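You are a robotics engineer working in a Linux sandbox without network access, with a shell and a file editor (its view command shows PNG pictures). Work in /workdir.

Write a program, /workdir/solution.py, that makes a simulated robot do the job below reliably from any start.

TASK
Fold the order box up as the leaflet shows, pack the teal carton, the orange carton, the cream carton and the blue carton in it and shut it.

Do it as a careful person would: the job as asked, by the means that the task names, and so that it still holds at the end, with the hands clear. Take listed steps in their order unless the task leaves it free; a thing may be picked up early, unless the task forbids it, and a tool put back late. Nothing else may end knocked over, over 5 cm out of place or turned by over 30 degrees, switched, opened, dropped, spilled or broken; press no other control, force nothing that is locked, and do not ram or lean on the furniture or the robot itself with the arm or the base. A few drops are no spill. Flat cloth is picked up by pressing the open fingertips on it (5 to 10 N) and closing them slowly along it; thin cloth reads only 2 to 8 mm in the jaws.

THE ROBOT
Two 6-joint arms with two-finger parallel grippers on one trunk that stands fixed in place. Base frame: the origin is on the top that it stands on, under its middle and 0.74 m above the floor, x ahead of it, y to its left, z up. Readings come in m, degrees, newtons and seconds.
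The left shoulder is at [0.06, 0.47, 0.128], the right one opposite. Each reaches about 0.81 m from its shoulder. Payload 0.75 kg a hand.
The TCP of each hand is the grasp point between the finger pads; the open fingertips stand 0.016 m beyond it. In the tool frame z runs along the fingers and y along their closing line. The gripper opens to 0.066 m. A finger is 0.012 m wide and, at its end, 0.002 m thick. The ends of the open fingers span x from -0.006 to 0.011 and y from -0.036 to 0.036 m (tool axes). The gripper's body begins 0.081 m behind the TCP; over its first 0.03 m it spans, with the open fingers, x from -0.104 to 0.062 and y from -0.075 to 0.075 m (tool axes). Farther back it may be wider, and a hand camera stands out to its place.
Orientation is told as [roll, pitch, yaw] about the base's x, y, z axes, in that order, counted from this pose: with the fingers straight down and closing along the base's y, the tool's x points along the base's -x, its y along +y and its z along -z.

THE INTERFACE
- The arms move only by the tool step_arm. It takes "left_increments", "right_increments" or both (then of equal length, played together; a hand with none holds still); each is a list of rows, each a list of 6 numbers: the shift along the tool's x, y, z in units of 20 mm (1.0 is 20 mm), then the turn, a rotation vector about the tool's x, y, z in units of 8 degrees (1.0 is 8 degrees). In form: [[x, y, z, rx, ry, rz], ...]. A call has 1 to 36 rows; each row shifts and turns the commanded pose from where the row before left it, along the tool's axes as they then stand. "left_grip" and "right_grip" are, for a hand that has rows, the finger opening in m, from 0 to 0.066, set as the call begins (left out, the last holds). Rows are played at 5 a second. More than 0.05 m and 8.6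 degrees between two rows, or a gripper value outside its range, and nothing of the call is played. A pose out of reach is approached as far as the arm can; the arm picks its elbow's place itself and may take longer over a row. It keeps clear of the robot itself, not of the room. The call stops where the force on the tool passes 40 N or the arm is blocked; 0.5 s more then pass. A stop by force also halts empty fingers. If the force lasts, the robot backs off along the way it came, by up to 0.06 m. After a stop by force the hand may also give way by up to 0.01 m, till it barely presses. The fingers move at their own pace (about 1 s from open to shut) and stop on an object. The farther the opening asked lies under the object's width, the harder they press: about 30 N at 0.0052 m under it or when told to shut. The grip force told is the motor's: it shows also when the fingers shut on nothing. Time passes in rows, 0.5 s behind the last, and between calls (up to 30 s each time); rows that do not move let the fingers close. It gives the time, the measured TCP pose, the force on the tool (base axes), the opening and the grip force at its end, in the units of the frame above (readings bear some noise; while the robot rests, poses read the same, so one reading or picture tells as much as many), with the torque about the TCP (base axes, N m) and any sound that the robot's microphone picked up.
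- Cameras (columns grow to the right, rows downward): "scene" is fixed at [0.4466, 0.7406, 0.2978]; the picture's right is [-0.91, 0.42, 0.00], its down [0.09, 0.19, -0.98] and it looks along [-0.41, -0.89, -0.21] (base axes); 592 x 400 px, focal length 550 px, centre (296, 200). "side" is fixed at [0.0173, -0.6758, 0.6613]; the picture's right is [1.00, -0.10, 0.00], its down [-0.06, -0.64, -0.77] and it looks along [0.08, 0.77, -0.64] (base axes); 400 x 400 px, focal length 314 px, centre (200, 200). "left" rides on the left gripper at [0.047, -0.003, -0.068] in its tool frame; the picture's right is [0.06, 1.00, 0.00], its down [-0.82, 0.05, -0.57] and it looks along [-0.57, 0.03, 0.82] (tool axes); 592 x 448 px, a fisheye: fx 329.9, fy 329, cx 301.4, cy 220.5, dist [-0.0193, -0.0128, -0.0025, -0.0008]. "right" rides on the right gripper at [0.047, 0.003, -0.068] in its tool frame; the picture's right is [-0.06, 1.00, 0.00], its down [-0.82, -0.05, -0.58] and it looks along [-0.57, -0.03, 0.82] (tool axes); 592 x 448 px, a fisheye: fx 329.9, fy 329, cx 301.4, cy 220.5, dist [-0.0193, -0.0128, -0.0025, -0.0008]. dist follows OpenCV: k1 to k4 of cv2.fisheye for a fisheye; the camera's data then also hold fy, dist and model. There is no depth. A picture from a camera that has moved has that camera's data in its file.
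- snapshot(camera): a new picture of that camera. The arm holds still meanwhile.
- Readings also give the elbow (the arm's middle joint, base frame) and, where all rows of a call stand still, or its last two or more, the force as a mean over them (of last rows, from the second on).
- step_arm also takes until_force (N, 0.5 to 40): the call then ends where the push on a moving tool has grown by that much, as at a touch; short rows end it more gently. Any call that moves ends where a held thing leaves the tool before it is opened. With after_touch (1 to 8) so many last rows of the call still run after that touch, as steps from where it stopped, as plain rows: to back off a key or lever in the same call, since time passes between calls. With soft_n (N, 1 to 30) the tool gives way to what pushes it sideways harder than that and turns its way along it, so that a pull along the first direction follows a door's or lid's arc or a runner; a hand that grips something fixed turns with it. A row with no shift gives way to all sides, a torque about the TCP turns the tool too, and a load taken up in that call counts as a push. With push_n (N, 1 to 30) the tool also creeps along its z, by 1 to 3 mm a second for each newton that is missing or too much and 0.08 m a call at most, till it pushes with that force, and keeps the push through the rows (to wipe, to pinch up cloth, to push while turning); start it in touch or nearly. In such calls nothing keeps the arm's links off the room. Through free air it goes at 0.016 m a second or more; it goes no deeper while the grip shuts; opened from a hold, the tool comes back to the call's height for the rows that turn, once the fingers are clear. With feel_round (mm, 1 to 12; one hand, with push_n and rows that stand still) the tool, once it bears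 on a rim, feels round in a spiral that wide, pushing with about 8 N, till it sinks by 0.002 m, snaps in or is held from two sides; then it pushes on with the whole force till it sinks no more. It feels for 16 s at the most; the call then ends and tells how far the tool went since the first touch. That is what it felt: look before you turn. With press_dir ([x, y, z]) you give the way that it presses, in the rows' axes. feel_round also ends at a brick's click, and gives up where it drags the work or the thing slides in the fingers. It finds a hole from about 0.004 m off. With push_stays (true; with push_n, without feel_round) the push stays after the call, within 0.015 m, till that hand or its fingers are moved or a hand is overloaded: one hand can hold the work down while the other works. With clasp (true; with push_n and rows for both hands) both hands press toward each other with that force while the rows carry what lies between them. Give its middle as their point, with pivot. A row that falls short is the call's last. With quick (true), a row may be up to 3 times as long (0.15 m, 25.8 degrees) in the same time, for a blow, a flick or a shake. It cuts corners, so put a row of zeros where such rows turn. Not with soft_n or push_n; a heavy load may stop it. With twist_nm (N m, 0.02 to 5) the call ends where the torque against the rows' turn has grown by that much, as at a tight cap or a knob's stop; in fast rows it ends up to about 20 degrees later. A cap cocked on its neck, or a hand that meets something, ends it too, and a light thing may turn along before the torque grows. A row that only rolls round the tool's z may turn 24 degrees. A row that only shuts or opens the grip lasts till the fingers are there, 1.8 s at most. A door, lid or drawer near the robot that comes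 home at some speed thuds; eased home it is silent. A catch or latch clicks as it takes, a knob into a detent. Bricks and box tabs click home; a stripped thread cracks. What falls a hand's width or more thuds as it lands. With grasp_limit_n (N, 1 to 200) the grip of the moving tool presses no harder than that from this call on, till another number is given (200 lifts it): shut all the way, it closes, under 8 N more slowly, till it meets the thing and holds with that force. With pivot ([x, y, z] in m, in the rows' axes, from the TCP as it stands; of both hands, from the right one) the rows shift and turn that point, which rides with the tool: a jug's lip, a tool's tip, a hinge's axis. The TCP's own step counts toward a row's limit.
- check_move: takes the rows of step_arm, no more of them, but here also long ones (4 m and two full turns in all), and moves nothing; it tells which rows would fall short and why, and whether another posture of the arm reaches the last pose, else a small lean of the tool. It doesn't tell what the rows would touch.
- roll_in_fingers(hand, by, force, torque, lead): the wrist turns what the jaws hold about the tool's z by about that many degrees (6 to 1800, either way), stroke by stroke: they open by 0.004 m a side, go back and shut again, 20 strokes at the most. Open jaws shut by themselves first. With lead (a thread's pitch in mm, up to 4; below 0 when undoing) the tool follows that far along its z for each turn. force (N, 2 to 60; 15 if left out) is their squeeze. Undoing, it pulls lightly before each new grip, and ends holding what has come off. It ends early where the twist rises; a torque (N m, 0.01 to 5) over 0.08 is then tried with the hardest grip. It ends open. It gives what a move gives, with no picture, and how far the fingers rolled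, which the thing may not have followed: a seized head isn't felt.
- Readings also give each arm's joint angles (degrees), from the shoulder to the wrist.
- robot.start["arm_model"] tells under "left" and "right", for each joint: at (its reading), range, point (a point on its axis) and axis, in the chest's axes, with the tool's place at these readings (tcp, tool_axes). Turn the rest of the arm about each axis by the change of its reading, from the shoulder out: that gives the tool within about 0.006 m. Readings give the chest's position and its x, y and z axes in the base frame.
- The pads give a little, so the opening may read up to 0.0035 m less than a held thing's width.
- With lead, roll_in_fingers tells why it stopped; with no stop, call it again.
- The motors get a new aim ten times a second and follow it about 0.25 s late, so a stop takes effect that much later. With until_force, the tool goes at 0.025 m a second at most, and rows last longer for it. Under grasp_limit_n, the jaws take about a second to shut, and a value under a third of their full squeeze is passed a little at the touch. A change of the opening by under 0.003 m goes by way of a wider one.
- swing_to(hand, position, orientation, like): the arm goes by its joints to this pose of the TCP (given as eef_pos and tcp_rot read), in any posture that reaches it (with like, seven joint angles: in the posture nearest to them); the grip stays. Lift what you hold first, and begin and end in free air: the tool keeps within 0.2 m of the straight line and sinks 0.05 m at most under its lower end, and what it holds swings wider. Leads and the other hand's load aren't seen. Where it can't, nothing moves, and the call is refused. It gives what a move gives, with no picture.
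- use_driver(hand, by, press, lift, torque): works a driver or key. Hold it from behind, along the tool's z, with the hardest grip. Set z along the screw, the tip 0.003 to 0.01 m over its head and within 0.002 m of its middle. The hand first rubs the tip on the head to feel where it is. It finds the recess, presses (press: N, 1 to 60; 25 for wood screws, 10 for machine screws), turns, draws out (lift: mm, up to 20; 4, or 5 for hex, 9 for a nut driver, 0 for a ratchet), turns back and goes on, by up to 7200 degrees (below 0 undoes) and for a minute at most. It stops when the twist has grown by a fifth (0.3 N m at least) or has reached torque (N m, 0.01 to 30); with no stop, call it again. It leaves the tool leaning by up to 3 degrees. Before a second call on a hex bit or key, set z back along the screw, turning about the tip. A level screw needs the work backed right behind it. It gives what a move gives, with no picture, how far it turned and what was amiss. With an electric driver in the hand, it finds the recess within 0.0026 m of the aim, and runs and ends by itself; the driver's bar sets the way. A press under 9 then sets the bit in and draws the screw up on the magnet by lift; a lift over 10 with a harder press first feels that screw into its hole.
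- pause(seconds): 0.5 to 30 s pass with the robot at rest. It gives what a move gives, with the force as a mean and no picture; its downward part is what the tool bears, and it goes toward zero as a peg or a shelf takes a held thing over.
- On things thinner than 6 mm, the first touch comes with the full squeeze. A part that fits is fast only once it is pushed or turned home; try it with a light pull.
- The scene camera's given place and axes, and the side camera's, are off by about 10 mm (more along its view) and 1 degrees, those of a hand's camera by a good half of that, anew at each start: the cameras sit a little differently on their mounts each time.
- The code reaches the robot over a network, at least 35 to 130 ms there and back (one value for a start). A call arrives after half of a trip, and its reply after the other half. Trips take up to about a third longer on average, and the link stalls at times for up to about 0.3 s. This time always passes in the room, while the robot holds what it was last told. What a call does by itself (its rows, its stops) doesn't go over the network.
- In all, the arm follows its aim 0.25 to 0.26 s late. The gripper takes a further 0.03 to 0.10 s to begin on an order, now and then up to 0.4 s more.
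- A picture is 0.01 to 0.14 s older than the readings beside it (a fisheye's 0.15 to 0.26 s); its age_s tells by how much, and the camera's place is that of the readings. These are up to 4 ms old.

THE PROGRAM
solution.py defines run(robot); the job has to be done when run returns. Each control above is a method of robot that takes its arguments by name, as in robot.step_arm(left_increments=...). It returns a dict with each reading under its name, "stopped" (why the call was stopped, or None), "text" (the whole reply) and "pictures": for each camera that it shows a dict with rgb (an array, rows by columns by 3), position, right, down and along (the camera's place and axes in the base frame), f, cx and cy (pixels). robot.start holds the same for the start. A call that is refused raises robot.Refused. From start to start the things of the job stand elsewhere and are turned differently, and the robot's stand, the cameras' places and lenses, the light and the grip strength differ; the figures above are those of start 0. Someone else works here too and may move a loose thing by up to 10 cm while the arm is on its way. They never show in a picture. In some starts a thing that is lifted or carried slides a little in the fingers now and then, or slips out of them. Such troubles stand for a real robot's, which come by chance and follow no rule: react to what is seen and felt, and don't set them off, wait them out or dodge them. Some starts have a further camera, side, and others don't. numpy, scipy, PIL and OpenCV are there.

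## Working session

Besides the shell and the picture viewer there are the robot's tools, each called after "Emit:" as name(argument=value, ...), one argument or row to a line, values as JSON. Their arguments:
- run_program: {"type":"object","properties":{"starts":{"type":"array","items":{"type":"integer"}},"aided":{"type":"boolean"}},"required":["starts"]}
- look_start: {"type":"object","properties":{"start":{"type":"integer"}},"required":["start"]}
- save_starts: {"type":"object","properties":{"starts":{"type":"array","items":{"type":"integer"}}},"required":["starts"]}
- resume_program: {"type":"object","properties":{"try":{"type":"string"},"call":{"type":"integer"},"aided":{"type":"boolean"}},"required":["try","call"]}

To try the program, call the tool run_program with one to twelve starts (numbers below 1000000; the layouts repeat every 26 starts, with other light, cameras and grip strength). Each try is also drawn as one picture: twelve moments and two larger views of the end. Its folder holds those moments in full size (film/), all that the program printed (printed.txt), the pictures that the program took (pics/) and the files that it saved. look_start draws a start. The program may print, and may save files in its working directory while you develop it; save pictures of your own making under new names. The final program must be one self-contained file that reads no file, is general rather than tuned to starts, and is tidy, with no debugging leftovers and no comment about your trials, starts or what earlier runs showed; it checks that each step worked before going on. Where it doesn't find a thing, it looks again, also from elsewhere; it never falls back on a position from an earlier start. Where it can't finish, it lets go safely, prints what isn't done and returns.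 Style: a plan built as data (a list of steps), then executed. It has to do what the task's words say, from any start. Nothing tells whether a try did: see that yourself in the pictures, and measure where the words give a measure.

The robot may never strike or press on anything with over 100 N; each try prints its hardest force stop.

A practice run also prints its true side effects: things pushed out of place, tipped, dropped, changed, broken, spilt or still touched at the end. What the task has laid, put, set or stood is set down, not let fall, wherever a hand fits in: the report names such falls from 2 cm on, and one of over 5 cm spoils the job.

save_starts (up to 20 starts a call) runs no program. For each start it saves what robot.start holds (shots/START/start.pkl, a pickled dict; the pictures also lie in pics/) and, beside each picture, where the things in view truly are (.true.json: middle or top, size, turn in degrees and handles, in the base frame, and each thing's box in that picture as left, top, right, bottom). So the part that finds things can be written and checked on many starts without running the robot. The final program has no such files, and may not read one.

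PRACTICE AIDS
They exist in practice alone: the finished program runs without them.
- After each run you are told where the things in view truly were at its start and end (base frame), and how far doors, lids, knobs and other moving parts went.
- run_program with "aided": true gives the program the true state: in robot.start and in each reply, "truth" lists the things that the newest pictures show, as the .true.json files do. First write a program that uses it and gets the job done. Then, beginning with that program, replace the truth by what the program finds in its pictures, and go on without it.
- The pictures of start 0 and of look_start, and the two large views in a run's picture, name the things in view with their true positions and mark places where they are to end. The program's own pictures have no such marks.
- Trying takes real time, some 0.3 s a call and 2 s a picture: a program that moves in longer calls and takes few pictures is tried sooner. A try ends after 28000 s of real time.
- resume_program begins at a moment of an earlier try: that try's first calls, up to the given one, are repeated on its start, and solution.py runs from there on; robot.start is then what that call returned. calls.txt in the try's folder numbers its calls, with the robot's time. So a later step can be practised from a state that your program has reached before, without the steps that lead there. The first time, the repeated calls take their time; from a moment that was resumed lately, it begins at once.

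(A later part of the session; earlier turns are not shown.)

```bash
cd /workdir; cat dev/p9_job.py dev/p9_plan.py
```

```text
# ---------------------------------------------------------------- the job

class Job(Eyes):
    """The steps of the job."""

    def go_over(self, reach):
        """Brings a hand to where its reach begins and makes sure that the box is still there."""
        self.travel(reach.arm, self.box @ reach.poses[0], reach.q[0], np.vstack(reach.points))
        expected = self.box
        self.look([reach.arm])
        if np.any(np.greater(expected.gap(self.box), (0.014, 6))):
            raise Moved("the box is not where it was")

    def hold_down(self, reach, newtons):
        """Presses the shut fingers on the box; returns their pose."""
        self.go_over(reach)
        if reach.arm.width > 0.03:
            self.move({reach.arm: reach.poses[:1] * 2}, grip={reach.arm: 0.0})
        height = self.land(reach.arm, reach.poses[1:2], grip={reach.arm: 0.0})
        if height > 0.007:
            raise Trouble("the holding hand has come down on something else")
        pose = reach.poses[1].shifted(UP * height).pressing(newtons)
        self.move({reach.arm: [pose]})
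        self.holder = reach.arm
        return pose

    def clamp(self, reach):
        """Grips a wall; the rolled one gently, as a hard grip would draw its tabs up."""
        arm, pose = reach.arm, reach.poses[1]
        self.go_over(reach)
        self.move({arm: [reach.poses[0]] * 2 + [pose.shifted(UP * 0.002)]}, grip={arm: 0.03}, pace=0.012)
        self.move({arm: [pose.shifted(UP * 0.002)] * 5}, grip={arm: 0.0}, grasp_limit_n=reach.squeeze)
        self.holder = arm

    def bring(self, chart):
        """Moves the box till the hands can get at it for a task; returns their reaches."""
        for _ in range(14):
            cell, room = cell_of(self.box), chart.task.room_at(self.arms, self.box, self.room)
            route = [] if cramp_cost(room) + chart.later[cell] <= chart.moving[cell] + chart.effort * MOVE_COST else chart.route(self.box)
            place = route[-1] if route else self.box
            try:
                reaches = self.choose(chart.task, place)
            except Trouble:
                print('   no room at', place.p * 1e3, place.yaw)
                chart.avoid(place, 0)
                continue
            if not route:
                return reaches
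            self.shift(route)
        raise Trouble("there is no place with room for the hands")

    def shift(self, route):
        """Takes the box along stations, as far as one hold on it reaches."""
        print('   shift',np.round(self.box.p[:2]*1e3),round(self.box.yaw),'->',np.round(route[-1].p[:2]*1e3),round(route[-1].yaw),len(route))
        way = [self.box] + route
        for _ in range(2):
            way[1:-1] = [a.toward(c, 0.5).toward(b, 0.34) for a, b, c in zip(way, way[1:], way[2:])]
        motions = [self.box.inv() @ place for place in way[1:]]
        while True:
            try:
                work, *helps = self.choose(moving_task(self.angles, motions[::-2][::-1]))
                break
            except Trouble:
                if len(motions) == 1:
                    raise
                motions = motions[:len(motions) * 2 // 3]
        if helps:
            self.slide([work, *helps], motions)
        else:
            self.clamp(work)
            self.move({work.arm: [motion @ work.poses[1].shifted(UP * 0.002) for motion in motions]}, pace=0.018, swing=7)
        self.box = self.box @ motions[-1]
        self.let_go()
        self.look(self.arms if helps else [work.arm])

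    def slide(self, reaches, motions):
        """Both hands press on the flat blank and take it along; the one that has farther to go presses harder."""
        ways = [motions[-1] @ reach.poses[1].p - reach.poses[1].p for reach in reaches]
        lengths = np.linalg.norm(ways, axis=1)
        paths = {}
        for reach, way, length in zip(reaches, ways, lengths):
            pose = self.hold_down(reach, 5 + 7 * length / lengths.max())
            pull = 9 * way / max(length, 0.01) * length / lengths.max()
            paths[reach.arm] = [Pose((motion @ pose).p, (motion @ pose).R, pose.push + pull) for motion in motions]
        self.move(paths, pace=0.012, swing=4)
        self.lift(reaches[0].arm)

    def rear_tip(self, work):
        """Where the rear fingertip is, in the crease frame."""
        return (self.box @ work.frame).inv() @ (work.arm.tip @ [0, -np.sign(work.spin) * work.arm.width / 2, 0])

    def prise(self, work, lifting=6.0, squeeze=11.5):
        """Presses a finger pad against a flat panel's edge and lifts it by friction, till the crease gives.

        The jaws, closing with a limited force, keep the pad pressed on however the arms give way."""
        arm, length, rise = work.arm, work.length, min(0.58 * work.length, 0.036)

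        def at(x, z, push=(0, 0)):
            return prising(work.frame, work.spin, x - length, z, push).shifted(UP * table)

        table = 0.0
        self.land(arm, [at(-0.005, 0.001)], grip={arm: PRISE_WIDTH})
        table, push = self.rear_tip(work)[2], 1.2 * squeeze
        self.move({arm: [at(-0.005 * (1 - k), 0, (push * k, -3 - 0.3 * push * k)) for k in (0.33, 0.67, 1)]})
        o = f'prise z0={table*1e3:.1f} g{arm.squeeze}'
        for _ in range(3):
            if arm.squeeze > 0.45 * squeeze or push > 21:
                break
            push += min(7, 2.6 * (0.55 * squeeze - arm.squeeze))
            self.move({arm: [at(0, 0, (push, -3 - 0.25 * push))]}); o += f' g{arm.squeeze}'
        o += f' N{push:.0f} at{(self.rear_tip(work)+[length,0,0])*1e3} z{((self.box @ work.frame).inv() @ arm.tip).R[:,2]}'
        arc = [at(length - np.sqrt(length ** 2 - z ** 2), z, (push, lifting * min(1, z / 0.008) - push * z / length))
               for z in np.linspace(0, rise, 9)[1:]]
        self.move({arm: [self.box.inv() @ arm.goal] * 4 + arc}, pace=0.008, wait=2, grip={arm: 0.0}, grasp_limit_n=squeeze)
        o += f' -> g{arm.squeeze} w{arm.width*1e3:.0f} at{self.rear_tip(work)*1e3} {self.rig.robot.ang()}'
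        self.move({arm: [at(0, rise), at(-0.003, 0.06), work.poses[0]]}, pace=0.015, grip={arm: min(arm.width + 0.005, OPEN)}, grasp_limit_n=200)
        print(o)

    def prise_up(self, name, work, hold, **style):
        self.hold_down(hold, 23)
        self.go_over(work)
        for _ in range(4):
            if edge_height(name, self.angles) < 0.0045:
                self.prise(work, **style)
                self.look([work.arm], [name] if "side" in name else ["front", "top", "inner"])
        if edge_height(name, self.angles) < 0.0045:
            raise Trouble(f"the {name} does not come up")

    @staticmethod
    def scooping(work, x, z, push=(0, 0)):
        return work.frame @ rear_finger(x, z, work.lean, work.spin, SCOOP_WIDTH, push, work.skew)

    def scoop(self, work, onward, clear=0.005):
        """Gets the rear finger under a prised panel and goes on through places of the crease frame."""
        length, clear = work.length, clear + abs(work.skew) / 12000
        table = self.land(work.arm, [self.scooping(work, -length - 0.012, 0.035), self.scooping(work, -length - clear, 0.0015)],
                          grip={work.arm: SCOOP_WIDTH}, swing=7.7)
        report(self.rig, f'land {table*1e3:.1f}', self.box, [work.arm])
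        under = [(x - length, z + max(table, -0.0015)) for x, z in ((-0.004, 0.003), (-0.001, 0.004), (0.002, 0.005), (0.005, 0.006))]
        self.move({work.arm: [self.scooping(work, *place) for place in under + onward]}, pace=0.012)
        report(self.rig, 'top', self.box)

    def carry_over(self, work, top, seconds, inset, first):
        """Folds a panel far past upright and holds it there, so that it springs back to about upright."""
        arm, length = work.arm, work.length

        def place(angle, newtons=4.5):
            radius = length - np.interp(angle, [20, 55, 120, 145], [inset, 0.011, 0.011, 0.008])
            return *on_arc(angle, radius, np.interp(angle, [10, 50], [0.005, 0.002])), arc_force(angle, 0, newtons)

        first([place(angle) for angle in np.linspace(0.85 / length, top - 12, 16)])
        for angle, newtons in ((top - 6, 5), (top, 6), (top, 10), (top, 15), (top, 20)):
            x, _, z = self.rear_tip(work)
            print('   over', newtons, np.degrees(np.arctan2(z - CARD / 2, -x)) + 6, np.hypot(x, z), arm.force, self.rig.robot.ang())
            if np.degrees(np.arctan2(z - CARD / 2, -x)) + 6 > top - 3:
                break
            if np.linalg.norm(arm.force) > 27:
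                self.rig.pause(2)
            self.move({arm: [self.scooping(work, *place(angle, newtons))]}, wait=2)
        self.rig.pause(seconds)
        report(self.rig, 'held', self.box)
        back = [place(angle, 0) for angle in np.linspace(top, 60, 7)]
        self.move({arm: [self.scooping(work, *place) for place in back + [(-length, 0.045), (-length, 0.08)]]})

    def fold_side(self, work, hold, name, top, seconds):
        self.prise_up(name, work, hold)
        self.carry_over(work, top, seconds, 0.006, lambda places: self.scoop(work, places))

    def fold_flap(self, work, hold, name, top, seconds):
        """Lets the lid hover till a finger is under the flap's edge, then presses it down on the table."""
        self.go_over(hold)
        pose = hold.poses[1]
        pose = pose.shifted(UP * self.land(hold.arm, [pose], grip={hold.arm: 0.0}))
        report(self.rig, 'lid down', self.box, [hold.arm])
        self.move({hold.arm: [pose.shifted(UP * 0.012)]})
        self.holder, self.angles["floor"] = hold.arm, self.angles["back"]
        self.go_over(work)
        self.scoop(work, [(0.011 - work.length, 0.006)], clear=0.01)

        def first(places):
            self.move({hold.arm: [pose.shifted(UP * 0.006).pressing(4), pose.pressing(12), pose.pressing(22)],
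                       work.arm: [self.scooping(work, *places[0])]}, wait=1)
            report(self.rig, 'pressed', self.box)
            lift = 0.0
            for part in (places[1:3], places[3:5], places[5:8]):
                self.move({work.arm: [self.scooping(work, *place).shifted(UP * lift) for place in part]}, pace=0.012)
                report(self.rig, f'first {lift*1e3:.0f}', self.box)
                lift = np.clip(lift + 0.8 * (part[-1][1] - self.rear_tip(work)[2] - 0.001), 0, 0.009)
            self.move({work.arm: [self.scooping(work, *place).shifted(UP * lift * max(0.7 - i / 4, 0))
                                  for i, place in enumerate(places[8:])]}, pace=0.012)

        self.carry_over(work, top, seconds, 0.011, first)

    def fold_ear(self, work, hold, name, top):
        arm, side = work.arm, PANELS[name][0]
        self.hold_down(hold, 14)
        self.go_over(work)

        def at(angle, upright=88.0):
            return astride(**work.grip, angles={name: angle, side: upright})

        start = max(self.angles[name], 0)
        first = Pose(at(self.angles[name], self.angles[side]).p, at(start, self.angles[side]).R)
        self.move({arm: [first.shifted(UP * 0.03), first.shifted(UP * 0.03), first]}, grip={arm: 0.04}, pace=0.01)
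        self.move({arm: [first] * 2 + [at(angle) for angle in np.linspace(start, top, 23)]}, grip={arm: 0.001}, pace=0.008, swing=7.7)
        report(self.rig, 'ear', self.box)
        self.rig.pause(2)
        self.move({arm: [at(angle) for angle in np.linspace(top, 86, 12)[1:]]}, swing=7.7)
        self.move({arm: [at(86), at(86), at(86).shifted(UP * 0.045)]}, grip={arm: 0.025}, pace=0.015)

    def bend_front(self, work, hold):
        """Bends the inner wall over, pressed on the table so that the narrow top panel stays flat, and lifts the front wall by it."""
        arm = work.arm

        def fork(front, bend, push=(0, 0)):
            pose = inner_wall_fork(work.spin, front, bend)
            return Pose(pose.p, pose.R, (0, *push))

        self.prise_up("inner", work, hold, lifting=4.0)
        self.scoop(work, [(-0.089, 0.014, (0, 2)), (-0.081, 0.026, (1, 2)), (-0.076, 0.029, (2, 2)), (-0.061, 0.013, (3, 0))])
        self.move({arm: [fork(5, 45)]}, grip={arm: 0.001}, pace=0.007, wait=2)
        report(self.rig, 'fork', self.box)
        self.move({arm: [fork(0, bend, (0, -15)) for bend in np.linspace(52, 90, 6)]}, swing=7.7)
        report(self.rig, 'half', self.box)
        self.move({arm: [fork(0, bend, (0, -15)) for bend in np.linspace(90, work.bend, 7)[1:]]}, swing=7.7)
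        report(self.rig, 'bent', self.box)
        self.rig.pause(4)
        self.move({arm: [fork(front, 112 - front, arc_force(front, 0, 5)) for front in (3, 12, 25, 45, 60)]}, pace=0.008, wait=2)
        report(self.rig, 'lifted', self.box)
        last = fork(28, 62)
        self.move({arm: [fork(44, 58), last]}, swing=7.7)
        self.move({arm: [last, last, last.shifted(-0.06 * last.R[:, 2])]}, grip={arm: 0.04}, pace=0.015)

    def roll_front(self, work, hold, press):
        """Pushes the front wall up, rolls the inner wall over and holds it there while the other hand presses it home."""
        arm, clicks = work.arm, self.rig.clicks
        self.hold_down(hold, 20)
        self.go_over(work)
        found = max(self.angles["front"], 18)
        stages = [(found, 0.064, 0.006), (found, 0.04, 0.005)] + [
            (angle, 0.039 + angle / 18000, 0.002, 5) for angle in np.linspace(found, 90, 9)[1:]]
        path = [lifting_front(work.u, work.spin, *stage) for stage in stages]
        self.move({arm: [path[0].shifted(UP * 0.04)] * 2 + path[:2]}, grip={arm: OPEN}, pace=0.012)
        report(self.rig, 'under', self.box, [arm])
        self.move({arm: path[2:]}, pace=0.012)
        report(self.rig, 'up', self.box, [arm])
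        sink = 0.0
        for stage in ROLL:
            pose = rolling(work.u, work.spin, *stage)
            self.move({arm: [pose.shifted(-UP * sink)]}, grip={arm: stage[2]}, pace=0.007)
            report(self.rig, f'roll {stage}', self.box, [arm])
            if arm.squeeze > 3.5 and stage[1] > 50 or arm.width > stage[2] + 0.01:
                raise Trouble("the fingers have caught the inner wall's edge")
            sink = np.clip(sink + 0.7 * (arm.tip.p[2] - pose.p[2] - 0.003), 0, 0.016)
        if arm.squeeze < 7:
            raise Trouble("the inner wall has not come along")
        home = pose.shifted([0, -0.0682 - pose.p[1], 0]).pressing(0)
        self.move({arm: [home.shifted(-UP * sink).pressing(6)] * 4}, grip={arm: 0.0})
        report(self.rig, 'home', self.box)
        for newtons in (-12, 8, -16, 8, -16):
            if arm.width > 0.0105:
                self.move({arm: [home.pressing(newtons)] * 2 + [home]})
                report(self.rig, f'wiggle {newtons}', self.box)
        if not 0.006 < arm.width < 0.012:
            raise Trouble("the inner wall does not come up to the ears")
        self.move({arm: [home]}, grip={arm: 0.0}, grasp_limit_n=16)
        self.angles.update({"front": 90, "top": 60, "inner": 120, "left side": 90, "right side": 90})
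        self.let_go()
        self.holder = arm
        self.travel(press.arm, self.box @ press.poses[0], press.q[0])
        top = press.poses[1]
        top, low = top.shifted(UP * (self.land(press.arm, [top]) - 0.002)), home.shifted(UP * -0.002).pressing(6)
        report(self.rig, 'landed', self.box)
        self.move({press.arm: [top.pressing(27)], arm: [low]}, wait=1)
        report(self.rig, 'press', self.box)
        for limit in (10, 6):
            self.move({arm: [low] * 3}, grip={arm: 0.0}, grasp_limit_n=limit)
            report(self.rig, f'limit {limit}', self.box)
        if self.rig.clicks < clicks + 2:
            self.move({press.arm: [top.shifted(UP * -0.0015).pressing(30)]}, wait=2)
            report(self.rig, 'press', self.box)
        self.move({arm: [home] * 5}, grip={arm: 0.055}, grasp_limit_n=200)
        report(self.rig, 'open', self.box)
        self.move({press.arm: [top, top.shifted(UP * 0.06)], arm: [home, home.shifted(UP * 0.07)]})
        self.holder = None

    def crease_back(self, work, hold, top):
        """Tips the box against the held back wall; once it stands again, the back wall and the lid slope up."""
        arm, rest = work.arm, 0.6 * (top - 14)
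        self.hold_down(hold, 20)
        self.go_over(work)
        self.clamp(work)
        self.holder, grip = hold.arm, work.poses[1].shifted(UP * 0.002)
        for angles in (np.linspace(0, 18, 5)[1:], np.linspace(18, top, 4)[1:]):
            self.move({arm: [(tipping(angle) @ grip).pressing(-3) for angle in angles]}, pace=0.012)
            report(self.rig, 'tip', self.box)
        self.rig.pause(2)
        last = tipping(rest) @ grip
        self.move({arm: [tipping((top + rest) / 2) @ grip, last]}, pace=0.012)
        report(self.rig, 'back', self.box)
        self.move({arm: [last] * 3 + [last.shifted(-0.05 * last.R[:, 2])]}, grip={arm: 0.03}, pace=0.015, grasp_limit_n=200)

    def raise_lid(self, work, hold):
        arm = work.arm
        self.hold_down(hold, 16)
        self.go_over(work)
        arc = [lid_push(*stage, *work.style) for a, b in zip(RAISING, RAISING[1:]) for stage in np.linspace(a, b, 4, endpoint=False)]
        self.move({arm: work.poses[:1] * 3 + arc + work.poses[-1:]}, grip={arm: SCOOP_WIDTH}, pace=0.018)
        report(self.rig, 'raised', self.box)
        self.rig.pause(3)
        last = lid_push(62, 0, *work.style)
        self.move({arm: arc[:5:-1] + [last, last.shifted(-0.06 * last.R[:, 2])]}, pace=0.025)

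    def pack(self, _, name, hands):
        expected = self.cartons.get(name) or self.find_carton(name)
        work, = self.choose(carton_task(self.angles, self.box.inv() @ expected, PLACES[name]))
        arm = work.arm
        self.travel(arm, self.box @ work.poses[0], work.q[0], np.vstack(work.points))
        if arm.width < OPEN - 0.002:
            self.rig.move({arm: [arm.goal] * 2}, grip={arm: OPEN})
        carton = self.find_carton(name, arm)
        if np.any(np.greater(expected.gap(carton), (0.025, 20))):
            raise Moved(f"the {name} carton is not where it was")
        self.taking = gripping(carton, *work.grip)
        self.rig.move({arm: [self.taking.shifted(UP * 0.04), self.taking]}, pace=0.015)
        report(self.rig, 'down', self.box, [arm])
        self.rig.move({arm: [self.taking] * 5}, grip={arm: 0.0}, grasp_limit_n=18)
        report(self.rig, 'grip', self.box, [arm])
        del self.cartons[name]
        if abs(arm.width + 0.001 - CARTONS[name][1]) > 0.005:
            raise Trouble(f"the fingers have missed the {name} carton")
        corners = np.array(list(itertools.product(np.linspace(-0.5, 0.5, 4), (-0.5, 0, 0.5), (0, 1)))) * CARTONS[name]
        arm.load = (self.taking.inv() @ carton) @ corners
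        setting = work.poses[3] @ Pose(-(arm.tip.inv() @ self.taking.p) * [1, 0, 1])
        self.lift(arm, 0.06)
        self.travel(arm, self.box @ work.poses[2], work.q[2], np.vstack(work.points))
        self.look([arm])
        inward = [0, -0.3 * PLACES[name].p[1], 0]
        self.move({arm: [setting.shifted(UP * z + inward) for z in (0.065, 0.028)] + [setting.shifted(UP * 0.026)]}, pace=0.015, wait=1)
        self.put_down(arm, (self.box @ setting).shifted((arm.goal.p - arm.tip.p) * [0.7, 0.7, 0]))
        self.cartons[name] = self.box @ PLACES[name]
        print('   carton', self.box.inv() @ self.find_carton(name, arm).p * 1e3)
        self.find_carton(name, arm)

    def put_down(self, arm, pose):
        self.rig.move({arm: [pose.shifted(UP * z) for z in (0.016, 0.008, 0.003, -0.001)]}, pace=0.015)
        report(self.rig, 'set', self.box, [arm])
        arm.load = arm.load[:0]
        self.rig.move({arm: [pose] * 3 + [pose.shifted(UP * z) for z in (0.02, 0.07)]},
                      grip={arm: min(arm.width + 0.008, OPEN)}, grasp_limit_n=200, pace=0.015)

    def shut(self, work, stop):
        """Pushes the lid over, tucks its flap in with the flank of the other hand, and presses it down till it is level."""
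        arm, off = work.arm, dict.fromkeys(self.arms, 0.0)

        def lid(angle, newtons=4):
            return closing(90, angle, *work.style).pressing(newtons).shifted(UP * off[arm])

        def tuck(v, z, overhang, newtons=0):
            return tucking(v, z, overhang, *stop.style, newtons).shifted(UP * off[stop.arm])

        def lower(angle, stride, most):
            """Presses the lid down to an angle, unless the hand's lag shows that something is in the way."""
            height, pose = closing(90, angle, *work.style).p[2], self.box.inv() @ arm.goal
            while arm.tip.p[2] > height and arm.tip.p[2] - arm.goal.p[2] < most:
                pose = pose.shifted(-np.clip(arm.tip.p[2] - height, 0.0015, stride) * UP)
                self.move({arm: [pose]}, wait=1)
                report(self.rig, f'push {(arm.tip.p[2] - height)*1e3:.1f}', self.box)
            return arm.tip.p[2] < height + 0.001

        self.go_over(stop)
        self.move({stop.arm: [stop.poses[1].shifted([0, -0.012, 0.012]), stop.poses[1]]}, grip={stop.arm: 0.0}, pace=0.012)
        self.holder = stop.arm
        self.go_over(work)
        bent = max(self.angles["lid"] - 9, 0)
        rising = [closing(back, bent, *work.style) for back in np.linspace(self.angles["back"] - 14, 90, 7)]
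        self.move({arm: [work.poses[1], *rising]}, grip={arm: 0.0}, pace=0.015)
        report(self.rig, 'push', self.box)
        self.move({arm: [lid(angle, angle / 14) for angle in np.linspace(bent, 56, 6)[1:]]}, pace=0.012)
        report(self.rig, 'push', self.box)
        self.move({stop.arm: [tuck(*TUCKING[0]).shifted(UP * 0.008), tuck(*TUCKING[0])]})
        off = {each: each.goal.p[2] - each.tip.p[2] for each in off}
        report(self.rig, 'ready', self.box)
        self.move({arm: [lid(64)], stop.arm: [tuck(*TUCKING[0])]}, pace=0.008)
        report(self.rig, 'ready', self.box)
        self.move({stop.arm: [tuck(*TUCKING[1], 1), tuck(*TUCKING[2], 3)]}, pace=0.008)
        report(self.rig, 'tuck', self.box)
        v, z, overhang = TUCKING[-1]
        for deeper in (0, 0.0025, 0.005):
            self.move({arm: [lid(64)], stop.arm: [tuck(v + deeper, z, overhang, 4)]}, pace=0.008, wait=1)
            report(self.rig, 'tuck', self.box)
            self.move({arm: [lid(69, 6), lid(75, 7)]}, pace=0.005, wait=1)
            report(self.rig, 'tuck', self.box)
            if lower(78, 0.004, 0.009):
                break
        else:
            raise Trouble("the flap does not go in")
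        self.move({arm: [lid(80, 5)], stop.arm: [tuck(v - 0.04, z + 0.004, overhang)]}, pace=0.008)
        report(self.rig, 'out', self.box)
        self.move({arm: [lid(86, 5)]}, pace=0.005, wait=1)
        report(self.rig, 'push', self.box)
        lower(90, 0.003, 0.005)
        self.rig.pause(3)
        self.move({arm: [lid(90, 0).shifted(UP * 0.015), lid(90, 0).shifted([0, 0.06, 0.09])], stop.arm: [stop.poses[0]]})
        self.holder = None

    def recover(self, step):
        """Takes the hands off the box, puts a carton back where it was taken, and looks how things stand."""
        self.holder, self.angles["floor"] = None, 0.0
        stuck = sorted(self.arms, key=lambda arm: arm.goal.push[2], reverse=True)
        for _ in range(2):
            stuck = [arm for arm in stuck if not self.withdraw(arm)]
        if stuck:
            raise Trouble(f"the {stuck[0].name} hand does not come free")
        for arm in self.arms:
            if len(arm.load):
                above = self.taking.shifted(UP * 0.06)
                self.travel(arm, above, arm.joints_along(above)[0])
                self.put_down(arm, self.taking)
        self.look(self.arms, step.result)

    def is_done(self, step):
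        name = step.settings.get("name")
        if name in CARTONS:
            return name in self.cartons and np.all(np.abs(self.box.inv() @ self.cartons[name].p) < [0.08, 0.055, 0.03])
        return all(sum(self.angles[name] for name in names.split(" + ")) >= least for names, least in step.least.items())

    def do(self, step, chart):
        """Does a step and checks it. After a failure it is tried again, then also with the box at another place."""
        failures = 0
        for _ in range(8):
            try:
                getattr(self, step.action)(*self.bring(chart), **step.settings)
                self.angles.update(step.result, floor=0.0)
                if self.holder:
                    self.let_go()
                if step.result:
                    self.look(self.arms, step.result)
                failures += 1
            except Trouble as trouble:
                print(f"{step.words}: {trouble}")
                self.recover(step)
                failures += not isinstance(trouble, Moved)
            self.say(step.words)
            if self.is_done(step):
                return
            if failures >= 2 and self.angles["lid"] < 25:
                chart.avoid(self.box, 1)
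            if failures >= 5:
                break
        raise Trouble("it does not work")

    def clear_hands(self):
        """Sets down what a hand still holds and takes both away from the box."""
        self.holder = None
        for arm in self.arms:
            with contextlib.suppress(Trouble):
                if len(arm.load):
                    self.put_down(arm, arm.tip.shifted(UP * (0.01 - arm.tip.p[2])))
                self.withdraw(arm)
        for arm in self.arms * 2 if self.room else ():
            with contextlib.suppress(Trouble):
                self.park(arm)


# ---------------------------------------------------------------- the plan

Step = collections.namedtuple("Step", "words task action settings result least")


def make_plan(packer):
    """The steps: their names, how the hands can do them, what they do, the angles that they leave and the least that will do."""
    plan = [Step(f"fold the {side} side up", side_task, "fold_side", dict(name=f"{side} side", top=152, seconds=8),
                 {f"{side} side": 90, f"{side} front ear": -32, f"{side} back ear": -32}, {f"{side} side": 84})
            for side in ("left", "right")]
    plan += [Step(f"turn the {ear} in", ear_task, "fold_ear", dict(name=ear, top=160), {ear: 86}, {ear: 72})
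             for ear in ("right front ear", "right back ear", "left back ear", "left front ear")]
    plan += [Step("bend the front wall up", bend_task, "bend_front", {}, roll_state(25, 60), {"front": 15, "top + inner": 45}),
             Step("roll the inner wall into its slots", roll_task, "roll_front", {},
                  {**roll_state(90, 180), "left side": 90, "right side": 90}, {"front": 82, "top + inner": 165}),
             Step("crease the back wall", tipping_task, "crease_back", dict(top=33), {"back": 11}, {"back": 5})]
    plan += [Step(f"fold the {name} up", flap_task, "fold_flap", dict(name=name, top=top, seconds=seconds), {name: rest}, {name: least})
             for name, top, seconds, rest, least in (("flap", 116, 1, 60, 48), ("left wing", 160, 6, 90, 82), ("right wing", 160, 6, 90, 82))]
    plan += [Step("raise the lid", raising_task, "raise_lid", {}, {"back": 48, "lid": 6}, {"back": 30})]
    plan += [Step(f"pack the {name} carton", packing_task, "pack", dict(name=name, hands=[packer]), {}, {}) for name in CARTONS]
    plan += [Step("shut the lid", shut_task, "shut", {}, {"back": 90, "lid": 90, "flap": 88}, {"back": 80, "back + lid": 175})]
    return plan


def make_charts(plan, angles, arms, room):
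    """A chart for each step, worked out from the last one back."""
    befores, charts, later = [], [], np.zeros([len(axis) for axis in STATIONS])
    for step in plan:
        befores.append(angles)
        angles = {**angles, **step.result}
    for step, before in zip(plan[::-1], befores[::-1]):
        same = step.task is packing_task and step is not plan[-2]
        charts.insert(0, charts[0] if same else Chart(step.task(before, **step.settings), before, arms, room, later))
        later = charts[0].total
    return charts


def run(robot):
    job, plan = Job(robot), None
    try:
        job.survey()
        plan = make_plan(job.packer)
        for step, chart in zip(list(plan), make_charts(plan, job.angles, job.arms, job.room)):
            job.do(step, chart)
            plan.remove(step)
    except Trouble as trouble:
        print(f"Stopped: {trouble}. Not done: {', '.join(step.words for step in plan) if plan else 'the whole job'}.")
    job.clear_hands()
```

```bash
cd /workdir; cat dev/p2_arm.py dev/p7_hands.py
```

```text
# ---------------------------------------------------------------- arms

JOINTS = [0, 1, 3, 4, 5, 6]  # the third reading is no joint
UPPER_ARM, FOREARM, HAND_LENGTH, CRANK = 0.3059, 0.3, 0.2, np.radians(11.24)


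class Arm:
    """One arm: its chain of joints, where it truly is for given readings, and how it trails its command."""

    def __init__(self, name, start):
        model, chest = start["arm_model"][name], np.array(start["chest position"])
        self.name = name
        self.at = np.radians(np.array(model["at"])[JOINTS])
        self.points = np.array(model["point"])[JOINTS] + chest
        self.axes = np.array(model["axis"])[JOINTS]
        self.axes /= np.linalg.norm(self.axes, axis=1)[:, None]
        self.limits = np.radians(np.array(model["range"])[JOINTS]) + np.radians([2.5, -2.5])
        self.rest = Pose(np.array(model["tcp"]) + chest, nearest_rotation(np.array(model["tool_axes"]).T))
        self.shoulder = self.chain(np.zeros(6))[2][1]
        side = 1 if name == "left" else -1
        self.nominal_mount = Pose([0.047, -0.003 * side, -0.068], rot_z(90 - 3.4 * side) @ rot_x(-35.1))
        self.errors = np.zeros(len(ERROR_SPREAD))
        self.trailing, self.doubt = TRAILING.copy(), np.array([np.diag(row ** 2) for row in TRAILING_SPREAD])
        self.way, self.load = np.zeros(6), np.zeros((0, 3))  # way: how each joint moved last; load: points round a thing in the hand
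        self.read(start)
        self.resync()

    def chain(self, q):
        """Tool pose, joint axes and joint points for joint angles q."""
        R, t, axes, points = np.eye(3), np.zeros(3), np.empty((6, 3)), np.empty((6, 3))
        for i in range(6):
            axes[i], points[i] = R @ self.axes[i], R @ self.points[i] + t
            R = R @ turn(self.axes[i], q[i] - self.at[i])
            t = points[i] - R @ self.points[i]
        return Pose(t, R) @ self.rest, axes, points

    def weight_torque(self, q):
        """Rough torque of the arm's own weight about each joint."""
        tool, axes, points = self.chain(q)
        masses = [(1.0, (points[1] + points[2]) / 2, 1), (0.8, (points[2] + points[4]) / 2, 3),
                  (0.9, (points[4] + tool.p) / 2 - 0.01 * tool.R[:, 0], 5)]
        torque = np.zeros(6)
        for mass, centre, last in masses:
            lever = centre - points[:last + 1]
            torque[:last + 1] += 9.8 * mass * (lever[:, 0] * axes[:last + 1, 1] - lever[:, 1] * axes[:last + 1, 0])
        return torque

    @staticmethod
    def deviation(torque, way, errors):
        """How far the true joint angles lie from their readings: offset, flex and play."""
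        return errors[:6] + errors[12:18] * torque - errors[18:24] * way

    def mount(self, errors=None):
        errors = self.errors if errors is None else errors
        return Pose(self.nominal_mount.p + errors[6:9], exp_rot(errors[9:12]) @ self.nominal_mount.R)

    def true_tool(self, q, way):
        return self.chain(q + self.deviation(self.weight_torque(q), way, self.errors))[0].shifted(self.errors[24:])

    def solve(self, tool, q):
        """Joint angles near q that put the chain's tool at a pose, and what is left over."""
        q = q.copy()
        for _ in range(40):
            now, axes, points = self.chain(q)
            miss = np.r_[tool.p - now.p, 0.2 * log_rot(tool.R @ now.R.T)]
            if np.abs(miss).max() < 2e-6:
                break
            jac = np.vstack([np.cross(axes, now.p - points).T, 0.2 * axes.T])
            step = np.linalg.solve(jac.T @ jac + 1e-6 * np.eye(6), jac.T @ miss)
            q += step * min(1.0, 0.3 / np.abs(step).max())
        return q, np.linalg.norm(miss)

    def joints_for(self, tip, q, way):
        """Readings at which the fingertips truly stand at a pose."""
        off = self.deviation(self.weight_torque(q), way, self.errors)
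        true, miss = self.solve(tip.shifted(-self.errors[24:]) @ Pose(-TIP), q + off)
        q = true - self.deviation(self.weight_torque(true), way, self.errors)
        if miss > 1e-3 or np.any(q < self.limits[:, 0]) or np.any(q > self.limits[:, 1]):
            raise Trouble(f"the {self.name} arm does not reach {np.round(tip.p, 3)} (joints {np.degrees(q).round()})")
        return q

    def postures(self, P, R):
        """Rough joint angles along runs of fingertip places and axes, for the better wrist flip, and their margin in degrees."""
        sign, wrist = self.axes[0, 2], P + R @ (-TIP - [0, 0, HAND_LENGTH]) - self.shoulder
        bend = np.arccos(np.clip(((wrist ** 2).sum(axis=-1) - UPPER_ARM ** 2 - FOREARM ** 2) / (2 * UPPER_ARM * FOREARM), -1, 1))
        lift = (np.arctan2(np.hypot(wrist[..., 0], wrist[..., 1]), wrist[..., 2])
                - np.arctan2(FOREARM * np.sin(bend), UPPER_ARM + FOREARM * np.cos(bend)))
        heading = np.arctan2(wrist[..., 1], wrist[..., 0])
        c, s, C, S = (f(angle)[..., None] for angle in (heading, lift + bend) for f in (np.cos, np.sin))
        outward, y = c * R[..., 0, :] + s * R[..., 1, :], c * R[..., 1, :] - s * R[..., 0, :]
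        x, z = C * outward - S * R[..., 2, :], S * outward + C * R[..., 2, :]
        q = np.stack([sign * heading, lift - CRANK, bend + CRANK, sign * np.arctan2(y[..., 2], x[..., 2]),
                      np.arccos(np.clip(z[..., 2], -1, 1)), sign * np.arctan2(z[..., 1], -z[..., 0])], axis=-1)
        q = wrap(np.array([q, q * [1, 1, 1, 1, -1, 1] + np.pi * np.array([0, 0, 0, 1, 0, 1])]), 2 * np.pi)
        q[..., 1:, :] = q[..., :1, :] + np.cumsum(wrap(np.diff(q, axis=-2), 2 * np.pi), axis=-2)
        margin = np.minimum(q - self.limits[:, 0], self.limits[:, 1] - q).min(axis=-1)
        margin = np.degrees(np.minimum(margin, np.minimum(np.abs(q[..., 4]) - 0.22, bend / 2 - 0.1)).min(axis=-1))
        flipped = np.diff(np.minimum(margin, 25) - np.abs(q[..., 3]).max(axis=-1), axis=0)[0] > 0
        return np.where(flipped[..., None, None], q[1], q[0]), np.where(flipped, margin[1], margin[0])

    def joints_along(self, *tips):
        return self.postures(np.array([tip.p for tip in tips]), np.array([tip.R for tip in tips]))[0]

    def read(self, reply):
        name = self.name
        self.reading = Pose(reply[name + "_eef_pos"],
                            Rotation.from_euler("xyz", reply[name + "_tcp_rot"], degrees=True).as_matrix() @ DOWN)
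        self.angles = reply[name + "_joint angles"]
        q = np.radians(np.array(self.angles)[JOINTS])
        self.q = (q + self.solve(self.reading, q)[0]) / 2
        self.force = np.array(reply[name + "_wrist_force"])
        self.width = reply[name + "_grip_width"]
        self.squeeze = reply[name + "_grasp_force"]

    def resync(self):
        """Takes the measured pose as the commanded one."""
        self.command, self.q_command, self.q_goal = self.reading, self.q.copy(), self.q.copy()
        self.goal = self.tip

    @property
    def tip(self):
        return self.true_tool(self.q, self.way) @ Pose(TIP)

    def effort(self, tip, q):
        """How far the soft joints have to be led on for the fingertips to exert their push."""
        _, axes, points = self.chain(q)
        return np.cross(axes, tip.p - points) @ tip.push / STIFFNESS

    def commands_for(self, tips):
        """Joint commands that lead the fingertips through poses, ahead by the friction and the sag."""
        q, way, anchor, plan = self.q_goal, self.way, self.q_goal + self.effort(self.goal, self.q_goal), []
        for tip in tips:
            q = self.joints_for(tip, q, way)
            led = q + self.effort(tip, q)
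            moved = np.abs(led - anchor) > np.radians(0.12)
            way, anchor = np.where(moved, np.sign(led - anchor), way), np.where(moved, led, anchor)
            plan.append((tip, q, way, led + self.lead(q, way)))
        return plan

    def causes(self, q, way):
        torque = self.weight_torque(q)
        return np.c_[way, way * np.abs(torque), torque, np.ones(6)]

    def lead(self, q, way):
        """How far the command has to be ahead of the joints, for their friction and their sag."""
        return (self.trailing * self.causes(q, way)).sum(axis=1)

    def learn_trailing(self):
        """Updates the lead from how far the arm has come to rest behind its command in free air."""
        self.doubt[:, 3, 3] += np.radians(0.06) ** 2
        causes = self.causes(self.q, self.way)
        spread = np.einsum("ijk,ik->ij", self.doubt, causes)
        gain = spread / ((spread * causes).sum(axis=1) + np.radians(0.22) ** 2)[:, None]
        self.trailing += gain * np.clip(self.q_command - self.q - self.lead(self.q, self.way), -0.015, 0.015)[:, None]
        self.doubt -= gain[:, :, None] * spread[:, None]


# For each joint: friction, friction per N m, sag per N m and a constant.
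TRAILING = np.radians([[0.28, 0, 0, 0], [0.3, 0.05, -0.12, 0], [0.38, 0.03, -0.14, 0], [0.12, 0, -0.3, 0], [0.12, 0, 0, 0], [0.28, 0, 0, 0]])
TRAILING_SPREAD = np.radians([[0.12, 0.02, sag, 0.2] for sag in (0, 0.05, 0.06, 0.2, 0.2, 0)])
STIFFNESS = np.array([95.0, 250.0, 240.0, 70.0, 80.0, 40.0])  # N m per radian
# Joint offsets, the camera's shift and turn on its mount, flex per N m, play, and the shift of the arm's foot.
ERROR_SPREAD = np.r_[np.radians([1.0, 1.0, 1.0, 2.0, 2.0, 2.0]), [0.005] * 3, np.radians([0.7] * 3),
                     np.radians([0.01, 0.05, 0.1, 0.4, 0.4, 0.1]), np.radians([0.1, 0.05, 0.05, 0.15, 0.15, 0.15]), [0.002] * 3]


class Rig:
    """Both arms, moved through true fingertip poses."""

    def __init__(self, robot):
        self.robot = robot
        self.arms = {name: Arm(name, robot.start) for name in HANDS}
        self.clicks = 0

    def call(self, control, **arguments):
        try:
            return getattr(self.robot, control)(**arguments)
        except self.robot.Refused as refusal:
            raise Trouble(f"the robot refuses: {refusal}") from None

    def take(self, reply):
        self.clicks += reply["text"].count("click")
        for arm in self.arms.values():
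            arm.read(reply)
        return reply

    def move(self, paths, grip=None, pace=0.02, swing=6.0, wait=0, **options):
        """Leads each arm in paths through its list of poses, in step."""
        tips = {arm: [] for arm in paths}
        last = {arm: arm.goal for arm in paths}
        for i in range(max(len(path) for path in paths.values())):
            aims = {arm: path[min(i, len(path) - 1)] for arm, path in paths.items()}
            gaps = np.array([[*last[arm].gap(aims[arm]), np.linalg.norm(aims[arm].push - last[arm].push),
                              np.ptp(arm.joints_along(last[arm], aims[arm]), axis=0).max()] for arm in paths])
            count = max(1, int(np.ceil((gaps / [pace, swing, 6.5, 0.18]).max() - 1e-6)))
            for arm in paths:
                tips[arm] += [last[arm].toward(aims[arm], k / count) for k in range(1, count + 1)]
            last = aims
        plans = {arm: arm.commands_for(tips[arm] + [last[arm]] * wait) for arm in paths}
        for first in range(0, len(next(iter(plans.values()))), 32):
            self.play({arm: plan[first:first + 32] for arm, plan in plans.items()}, grip or {}, options)

    def play(self, plans, grip, options):
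        """Sends one call. A card that slips from between the fingers ends it early; the rest is then sent anew."""
        call = dict(options)
        runs = {arm: [arm.command] + [arm.chain(row[3])[0] for row in plan] for arm, plan in plans.items()}
        gaps = np.array([[a.gap(b) for a, b in zip(run, run[1:])] for run in runs.values()])
        counts = (gaps / [0.049, 8.5]).max(axis=(0, 2)).astype(int) + 1
        for arm, run in runs.items():
            aims = [a.toward(b, k / count) for a, b, count in zip(run, run[1:], counts) for k in range(count)] + run[-1:]
            steps = [a.inv() @ b for a, b in zip(aims, aims[1:])]
            call[arm.name + "_increments"] = [np.r_[step.p / 0.02, np.degrees(log_rot(step.R)) / 8].tolist() for step in steps]
            if arm in grip:
                call[arm.name + "_grip"] = float(grip[arm])
        reply = self.call("step_arm", **call)
        for arm, plan in plans.items():
            arm.command, (arm.goal, arm.q_goal, arm.way, arm.q_command) = runs[arm][-1], plan[-1]
        self.take(reply)
        slipped = re.search(r"row (\d+).*held thing left", reply["stopped"] or "")
        if slipped and not any(len(arm.load) for arm in plans):
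            rest = {arm: plan[np.searchsorted(np.cumsum(counts[:-1]), int(slipped[1])):] for arm, plan in plans.items()}
            for arm in self.arms.values():
                arm.command = arm.reading
                rest.setdefault(arm, [(arm.goal, arm.q_goal, arm.way, arm.q_command)] * max(map(len, rest.values())))
            return self.play(rest, grip, options)
        if reply["stopped"] or "out of reach" in reply["text"]:
            for arm in self.arms.values() if reply["stopped"] else plans:
                arm.resync()
            raise Trouble(f"a move was cut short: {reply['stopped'] or 'out of reach'}")
        for arm in plans:
            if np.abs(arm.q - arm.q_goal).max() > 0.2:
                arm.q_goal = arm.joints_for(arm.goal, arm.q, arm.way)

    def swing_to(self, arm, command):
        """Sends an arm through free air to a joint command; from then on, its commanded pose is a known one."""
        aim = arm.chain(command)[0]
        angles = Rotation.from_matrix(aim.R @ DOWN).as_euler("xyz", degrees=True)
        try:
            reply = self.take(self.call("swing_to", hand=arm.name, position=aim.p.tolist(), orientation=angles.tolist(),
                                        like=np.insert(np.degrees(command), 2, 0).tolist()))
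        except Trouble as trouble:
            print('   !!', trouble)
            rows = np.linspace(arm.q_command, command, 2 + int(np.abs(command - arm.q_command).max() / 0.07))[1:]
            for first in range(0, len(rows), 12):
                self.play({arm: [(arm.goal, q, arm.way, q) for q in rows[first:first + 12]]}, {}, {})
            return
        if reply["stopped"] or np.abs(arm.q - command).max() > 0.2:
            for each in self.arms.values():
                each.resync()
            raise Trouble(f"the {arm.name} arm did not arrive: {reply['stopped']}")
        arm.command, arm.q_command = aim, command

    def sync(self, arm):
        arm.resync()
        self.swing_to(arm, arm.q + arm.lead(arm.q, np.zeros(6)))

    def swing(self, arm, tip, q):
        """Goes by the joints to a fingertip pose, in the posture nearest to q."""
        q = arm.joints_for(tip, q, arm.way)
        way = np.where(np.abs(q - arm.q) > 0.02, np.sign(q - arm.q), arm.way)
        self.swing_to(arm, q + arm.lead(q, way))
        arm.goal, arm.q_goal, arm.way = tip, q, way

    def pause(self, seconds):
        self.take(self.call("pause", seconds=seconds))

    def picture(self, camera):
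        return self.call("snapshot", camera=camera)["pictures"][camera]


# ---------------------------------------------------------------- the hands

DETOURS = sorted((np.array([x * far, y * far, z]) for x, y in itertools.product((0, 1, -1), repeat=2)
                  for far, z in ((0.04, 0.05), (0.08, 0.08), (0.13, 0.1), (0.05, 0.15))), key=np.linalg.norm)


class Hands:
    """Travel, holding and the other moves that all steps share."""

    def __init__(self, robot):
        self.rig = Rig(robot)
        self.arms = list(self.rig.arms.values())
        self.box, self.angles, self.cartons, self.room, self.holder = None, dict.fromkeys(PANELS, 0.0), {}, None, None

    def move(self, paths, **options):
        """Leads the arms through poses of the box frame."""
        self.rig.move({arm: [self.box @ pose for pose in path] for arm, path in paths.items()}, **options)

    def other(self, arm):
        return self.arms[arm is self.arms[0]]

    def choose(self, task, box=None):
        return task.choose(self.arms, box or self.box, self.room)

    @staticmethod
    def points_of(arm):
        return arm_points(arm, arm.q, arm.tip, arm.width, GUARD - 0.003)

    def find_way(self, arm, tip, q):
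        """Stops of a free way to a pose of the base frame: direct, or by a place above or beside one of its ends or both."""
        blocks, others = panel_blocks(self.box, self.angles).values(), cKDTree(self.points_of(self.other(arm)))

        def room_at(joints):
            points = np.vstack([arm_points(arm, q, arm.true_tool(q, arm.way) @ Pose(TIP), arm.width) for q in joints])
            return min(others.query(points, distance_upper_bound=ROOMY)[0].min() - 0.004, points[:, 2].min(),
                       self.room.gaps(points).min(), *(gaps_to_block(points, *block).min() for block in blocks))

        def is_free(a, b):
            count = 3 + int(np.abs(b - a).max() / 0.13 + np.abs(b - a)[:3].max() / 0.05)
            return room_at(np.linspace(a, b, count)[1:-1]) > wanted

        def places_near(end, seed):
            for detour in DETOURS:
                with contextlib.suppress(Trouble):
                    joints = arm.joints_for(end.shifted(detour), seed, arm.way)
                    if room_at([joints]) > 0.008 and is_free(seed, joints):
                        yield end.shifted(detour), joints

        wanted = np.clip(0.7 * room_at([arm.q, q]), 0.001, 0.008)
        if is_free(arm.q, q):
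            return [(tip, q)]
        outward, inward = [], []
        for first, last in itertools.zip_longest(places_near(arm.tip, arm.q), places_near(tip, q)):
            ways = [[stop] for stop in (last, first) if stop]
            outward += [first] if first else []
            ways += [[stop, last] for stop in outward[-4:] if last] + [[first, stop] for stop in inward[-3:] if first]
            inward += [last] if last else []
            for stops in ways:
                joints = [arm.q] + [stop[1] for stop in stops] + [q]
                if all(is_free(a, b) for a, b in zip(joints[len(stops) - 1:], joints[len(stops):3])):
                    return stops + [(tip, q)]
        return None

    def travel(self, arm, tip, q, needs=None):
        """Swings an arm to a pose of the base frame. The other arm makes way for this, and for the points needed afterward."""
        other = self.other(arm)
        stops = self.find_way(arm, tip, q)
        crowded = needs is not None and gap_between(needs, self.points_of(other)) < 0.014
        if (crowded or not stops) and needs is not None and other is not self.holder:
            self.park(other)
            stops = self.find_way(arm, tip, q)
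        if not stops:
            raise Trouble(f"the {arm.name} arm finds no free way")
        for stop in stops:
            self.rig.swing(arm, *stop)

    def park(self, arm):
        tip = parking_place(arm)
        if arm.goal.gap(tip)[0] > 0.01:
            self.travel(arm, tip, arm.joints_along(tip)[0])

    def lift(self, arm, by=HOVER, **options):
        here = arm.goal.pressing(0)
        self.rig.move({arm: [here, here.shifted(UP * by)]}, pace=0.03, **options)

    def land(self, arm, path, **options):
        """Comes down gently on the last pose of a path; returns how much higher than that it has come to rest."""
        end = path[-1]
        self.move({arm: path[:-1] + [end.shifted(UP * z) for z in (0.016, 0.008, 0.004, 0.001)] + [end.shifted(UP * -0.002).pressing(1)]},
                  pace=0.015, **options)
        return arm.tip.p[2] - (self.box @ end).p[2]

    def let_go(self):
        """Takes the holding hand off the box."""
        arm, self.holder = self.holder, None
        if arm.width > 0.0008:
            self.rig.move({arm: [arm.goal.pressing(0)] * 2}, grip={arm: 0.03}, grasp_limit_n=200)
        self.lift(arm)

    def withdraw(self, arm):
        """Takes a hand back along its fingers from whatever it touches; tells whether it has come free."""
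        here = arm.tip
        apart = (here.p - self.other(arm).tip.p) * [1, 1, 0]
        if arm.width < 0.015 and len(arm.load):
            arm.load = arm.load[:0]
        if arm.width > 0.0008 and not len(arm.load):
            with contextlib.suppress(Trouble):
                self.rig.move({arm: [here] * 3}, grip={arm: min(2 * arm.width + 0.012, OPEN)}, grasp_limit_n=200)
        for away in (0.02 * UP - 0.05 * here.R[:, 2], 0.06 * UP, 0.04 * (UP + apart / np.linalg.norm(apart)), 0.02 * UP):
            with contextlib.suppress(Trouble):
                if here.p[2] < 0.16:
                    self.rig.move({arm: [here] * bool(arm.goal.push.any()) + [here.shifted(away)]})
                self.rig.sync(arm)
                return True
        return False
```

```bash
cd /workdir; sed -n 1,110p dev/p5_room.py; ls runs | tail -40 | tr '\n' ' '; for r in runs/05[4-7]_*; do echo $r $(ls $r/v*.pkl 2>/dev/null | wc -l); done
```

```text
# ---------------------------------------------------------------- room to move

def shell(low, high, heights, top_low=None, top_high=None):
    """Points on a tapered block of the hand; mm, across the fingertip frame and up from the fingertips."""
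    sizes = np.r_[np.subtract(high, low), heights[1] - heights[0]]
    parts = np.stack(np.meshgrid(*(np.linspace(0, 1, int(size / 19) + 2) for size in sizes)), axis=-1).reshape(-1, 3)
    parts = parts[(parts % 1 == 0).any(axis=1)]
    a, b = (foot + np.subtract(top or foot, foot) * parts[:, 2:] for foot, top in ((low, top_low), (high, top_high)))
    return np.c_[a + (b - a) * parts[:, :2], -heights[0] - sizes[2] * parts[:, 2]] / 1000


FINGER = np.vstack([shell((-8, 0.5), (7, 4.5), (7, 65), (-32, 6), (23, 27)), shell((-32, 6), (23, 27), (77, 90), (-22, 8), (15, 27))])
BODY = np.vstack([shell((-30, -75), (16, 75), (90, 117)), shell((-45, -16), (28, 16), (132, 150)),
                  shell((-127, -27), (-45, 27), (110, 157)), shell((15, -11), (60, 11), (80, 110)),
                  [(0.04 * np.cos(a), 0.04 * np.sin(a), -h) for a in np.arange(0, 6.2, 0.63) for h in np.arange(0.165, 0.25, 0.02)]])
FINGERS = 2 * len(FINGER)
MAST = [((0, 0, 0), (0, 0, 0.08), 0.046), ((0, 0, 0.09), (-0.2, 0, 0.59), 0.022)]
FEET = [(Pose([0.06, 0.4425 * side, 0]), np.array([-0.117, -0.101, -1]), np.array([0.117, 0.101, 0.1])) for side in (1, -1)]
ROOMY, TIGHT = 0.02, 0.004
GUARD = 0.057  # radius round a forearm that the robot keeps the other arm out of


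def hand_points(width):
    """Points on the fingers, then on the hand's body, in the fingertip frame."""
    finger = FINGER + [0, width / 2, 0]
    return np.vstack([finger, finger * [1, -1, 1], BODY])


def arm_points(arm, q, tip, width, girth=0.046):
    _, axes, joints = arm.chain(q)
    ring = girth * np.array([turn(axes[3], angle) @ axes[2] for angle in np.arange(0, 6, 0.45)])
    forearm = joints[2] + np.arange(0, 1.1, 0.06)[:, None, None] * (joints[4] - joints[2]) + ring
    return np.vstack([tip @ hand_points(width), tip @ arm.load, forearm.reshape(-1, 3)])


def gaps_to_rod(points, a, b, radius):
    along, off = np.subtract(b, a), points - a
    return np.linalg.norm(off - np.clip(off @ along / (along @ along), 0, 1)[..., None] * along, axis=-1) - radius


def gaps_to_block(points, pose, low, high):
    inside = (points - pose.p) @ pose.R
    off = np.maximum(np.maximum(low - inside, inside - high), 0)
    return np.sqrt(np.einsum("...i,...i", off, off))


def gap_between(points, others):
    return min(cKDTree(others).query(points, distance_upper_bound=2 * ROOMY)[0].min(), 2 * ROOMY)


def panel_blocks(box, angles):
    return {name: (box @ pose, np.r_[PANELS[name][3].min(axis=0), 0], np.r_[PANELS[name][3].max(axis=0), CARD])
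            for name, pose in panel_poses(angles).items()}


def box_points(angles):
    """Points round all panels, in the box frame."""
    return np.vstack([pose @ np.linspace([*a, CARD / 2], [*b, CARD / 2], int(np.linalg.norm(b - a) / 0.025) + 1, endpoint=False)
                      for name, pose in panel_poses(angles).items() for a, b in zip(PANELS[name][3], np.roll(PANELS[name][3], -1, 0))])


class Room:
    """The distance from any place to what stands round the box, and the stretch of x in which the table is."""
    CELL, LOW, HIGH = 0.004, np.array([-0.34, -0.62, 0.0]), np.array([0.7, 0.62, 0.32])

    def __init__(self, blocks, table):
        self.blocks, self.tray, self.table = blocks, blocks[0][0], table
        xs, ys, zs = (np.arange(a, b, self.CELL) for a, b in zip(self.LOW, self.HIGH))
        self.field = np.empty((len(xs), len(ys), len(zs)), np.float32)
        for field, x in zip(self.field, xs):
            points = np.stack(np.broadcast_arrays(x, ys[:, None], zs), axis=-1)
            mast = [np.where(points[..., 2] > 0.014, gaps_to_rod(points, *rod), 1) for rod in MAST]  # flat card slides under it
            field[:] = np.min(mast + [gaps_to_block(points, *foot) for foot in FEET]
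                              + [2 * gaps_to_block(points, *block) for block in blocks], axis=0)

    def gaps(self, points, frame=Pose([0, 0, 0])):
        """Distances at points that are given in a frame."""
        cells = points.reshape(-1, 3) @ np.float32(frame.R.T / self.CELL) + np.float32((frame.p - self.LOW) / self.CELL + 0.5)
        return self.field.take(np.ravel_multi_index(cells.astype(int).T, self.field.shape, mode="clip")).reshape(points.shape[:-1])

    def for_box(self, box, points, borne):
        """Room round the box's points; 0 unless the table bears certain others."""
        x = (box @ borne)[:, 0]
        return self.gaps(points, box).min() if self.table[0] < x.min() and x.max() < self.table[1] else 0.0


class Reach:
    """One way for a hand to do a job: the fingertip poses that mark it (box frame), the opening and a style."""

    def __init__(self, poses, width, cost=0.0, **style):
        self.poses, self.width, self.cost = poses, width, cost
        self.__dict__.update(style)


class Ways:
    """The reaches that keep clear of the box, which passes through states meanwhile. The fingers may touch some panels.

    A help is given since a certain pose of the working hand. Both hands may have to bear a push in some direction."""

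    def __init__(self, angles, push, reaches, states, touched, since=0):
        self.push, self.since = push, since
        P, R = (np.array([[getattr(pose, part) for pose in reach.poses] for reach in reaches]) for part in "pR")
        points = np.array([hand_points(reach.width) for reach in reaches])[:, None] @ R.swapaxes(2, 3) + P[:, :, None]
        room = np.minimum(ROOMY, points[:, :, FINGERS:, 2].min(axis=(1, 2)))
        for i, state in enumerate(states):
            for name, block in panel_blocks(Pose([0, 0, 0]), {**angles, **state}).items():
                gaps = gaps_to_block(points[:, min(i, P.shape[1] - 1)], *block)
                room = np.minimum(room, 2 * gaps[:, FINGERS:].min(axis=1))
040_start24 041_start24 042_start24 043_start24 044_start24 045_start24 046_start24 047_start0 047_start1 047_start2 047_start3 047_start4 047_start6 048_start24 049_start24 050_start24 051_start24 052_start24 053_start24 054_start1 054_start13 054_start18 054_start2 054_start4 054_start6 055_start13 056_start0 056_start1 056_start18 056_start2 056_start3 056_start4 056_start6 056_start7 057_start0 057_start1 057_start2 057_start4 057_start6 057_start7 runs/054_start1 86
runs/054_start13 83
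runs/054_start18 91
runs/054_start2 81
runs/054_start4 83
runs/054_start6 79
runs/055_start13 32
runs/056_start0 152
runs/056_start1 148
runs/056_start18 113
runs/056_start2 131
runs/056_start3 121
runs/056_start4 88
runs/056_start6 118
runs/056_start7 161
runs/057_start0 110
runs/057_start1 110
runs/057_start2 100
runs/057_start4 127
runs/057_start6 110
runs/057_start7 84
```

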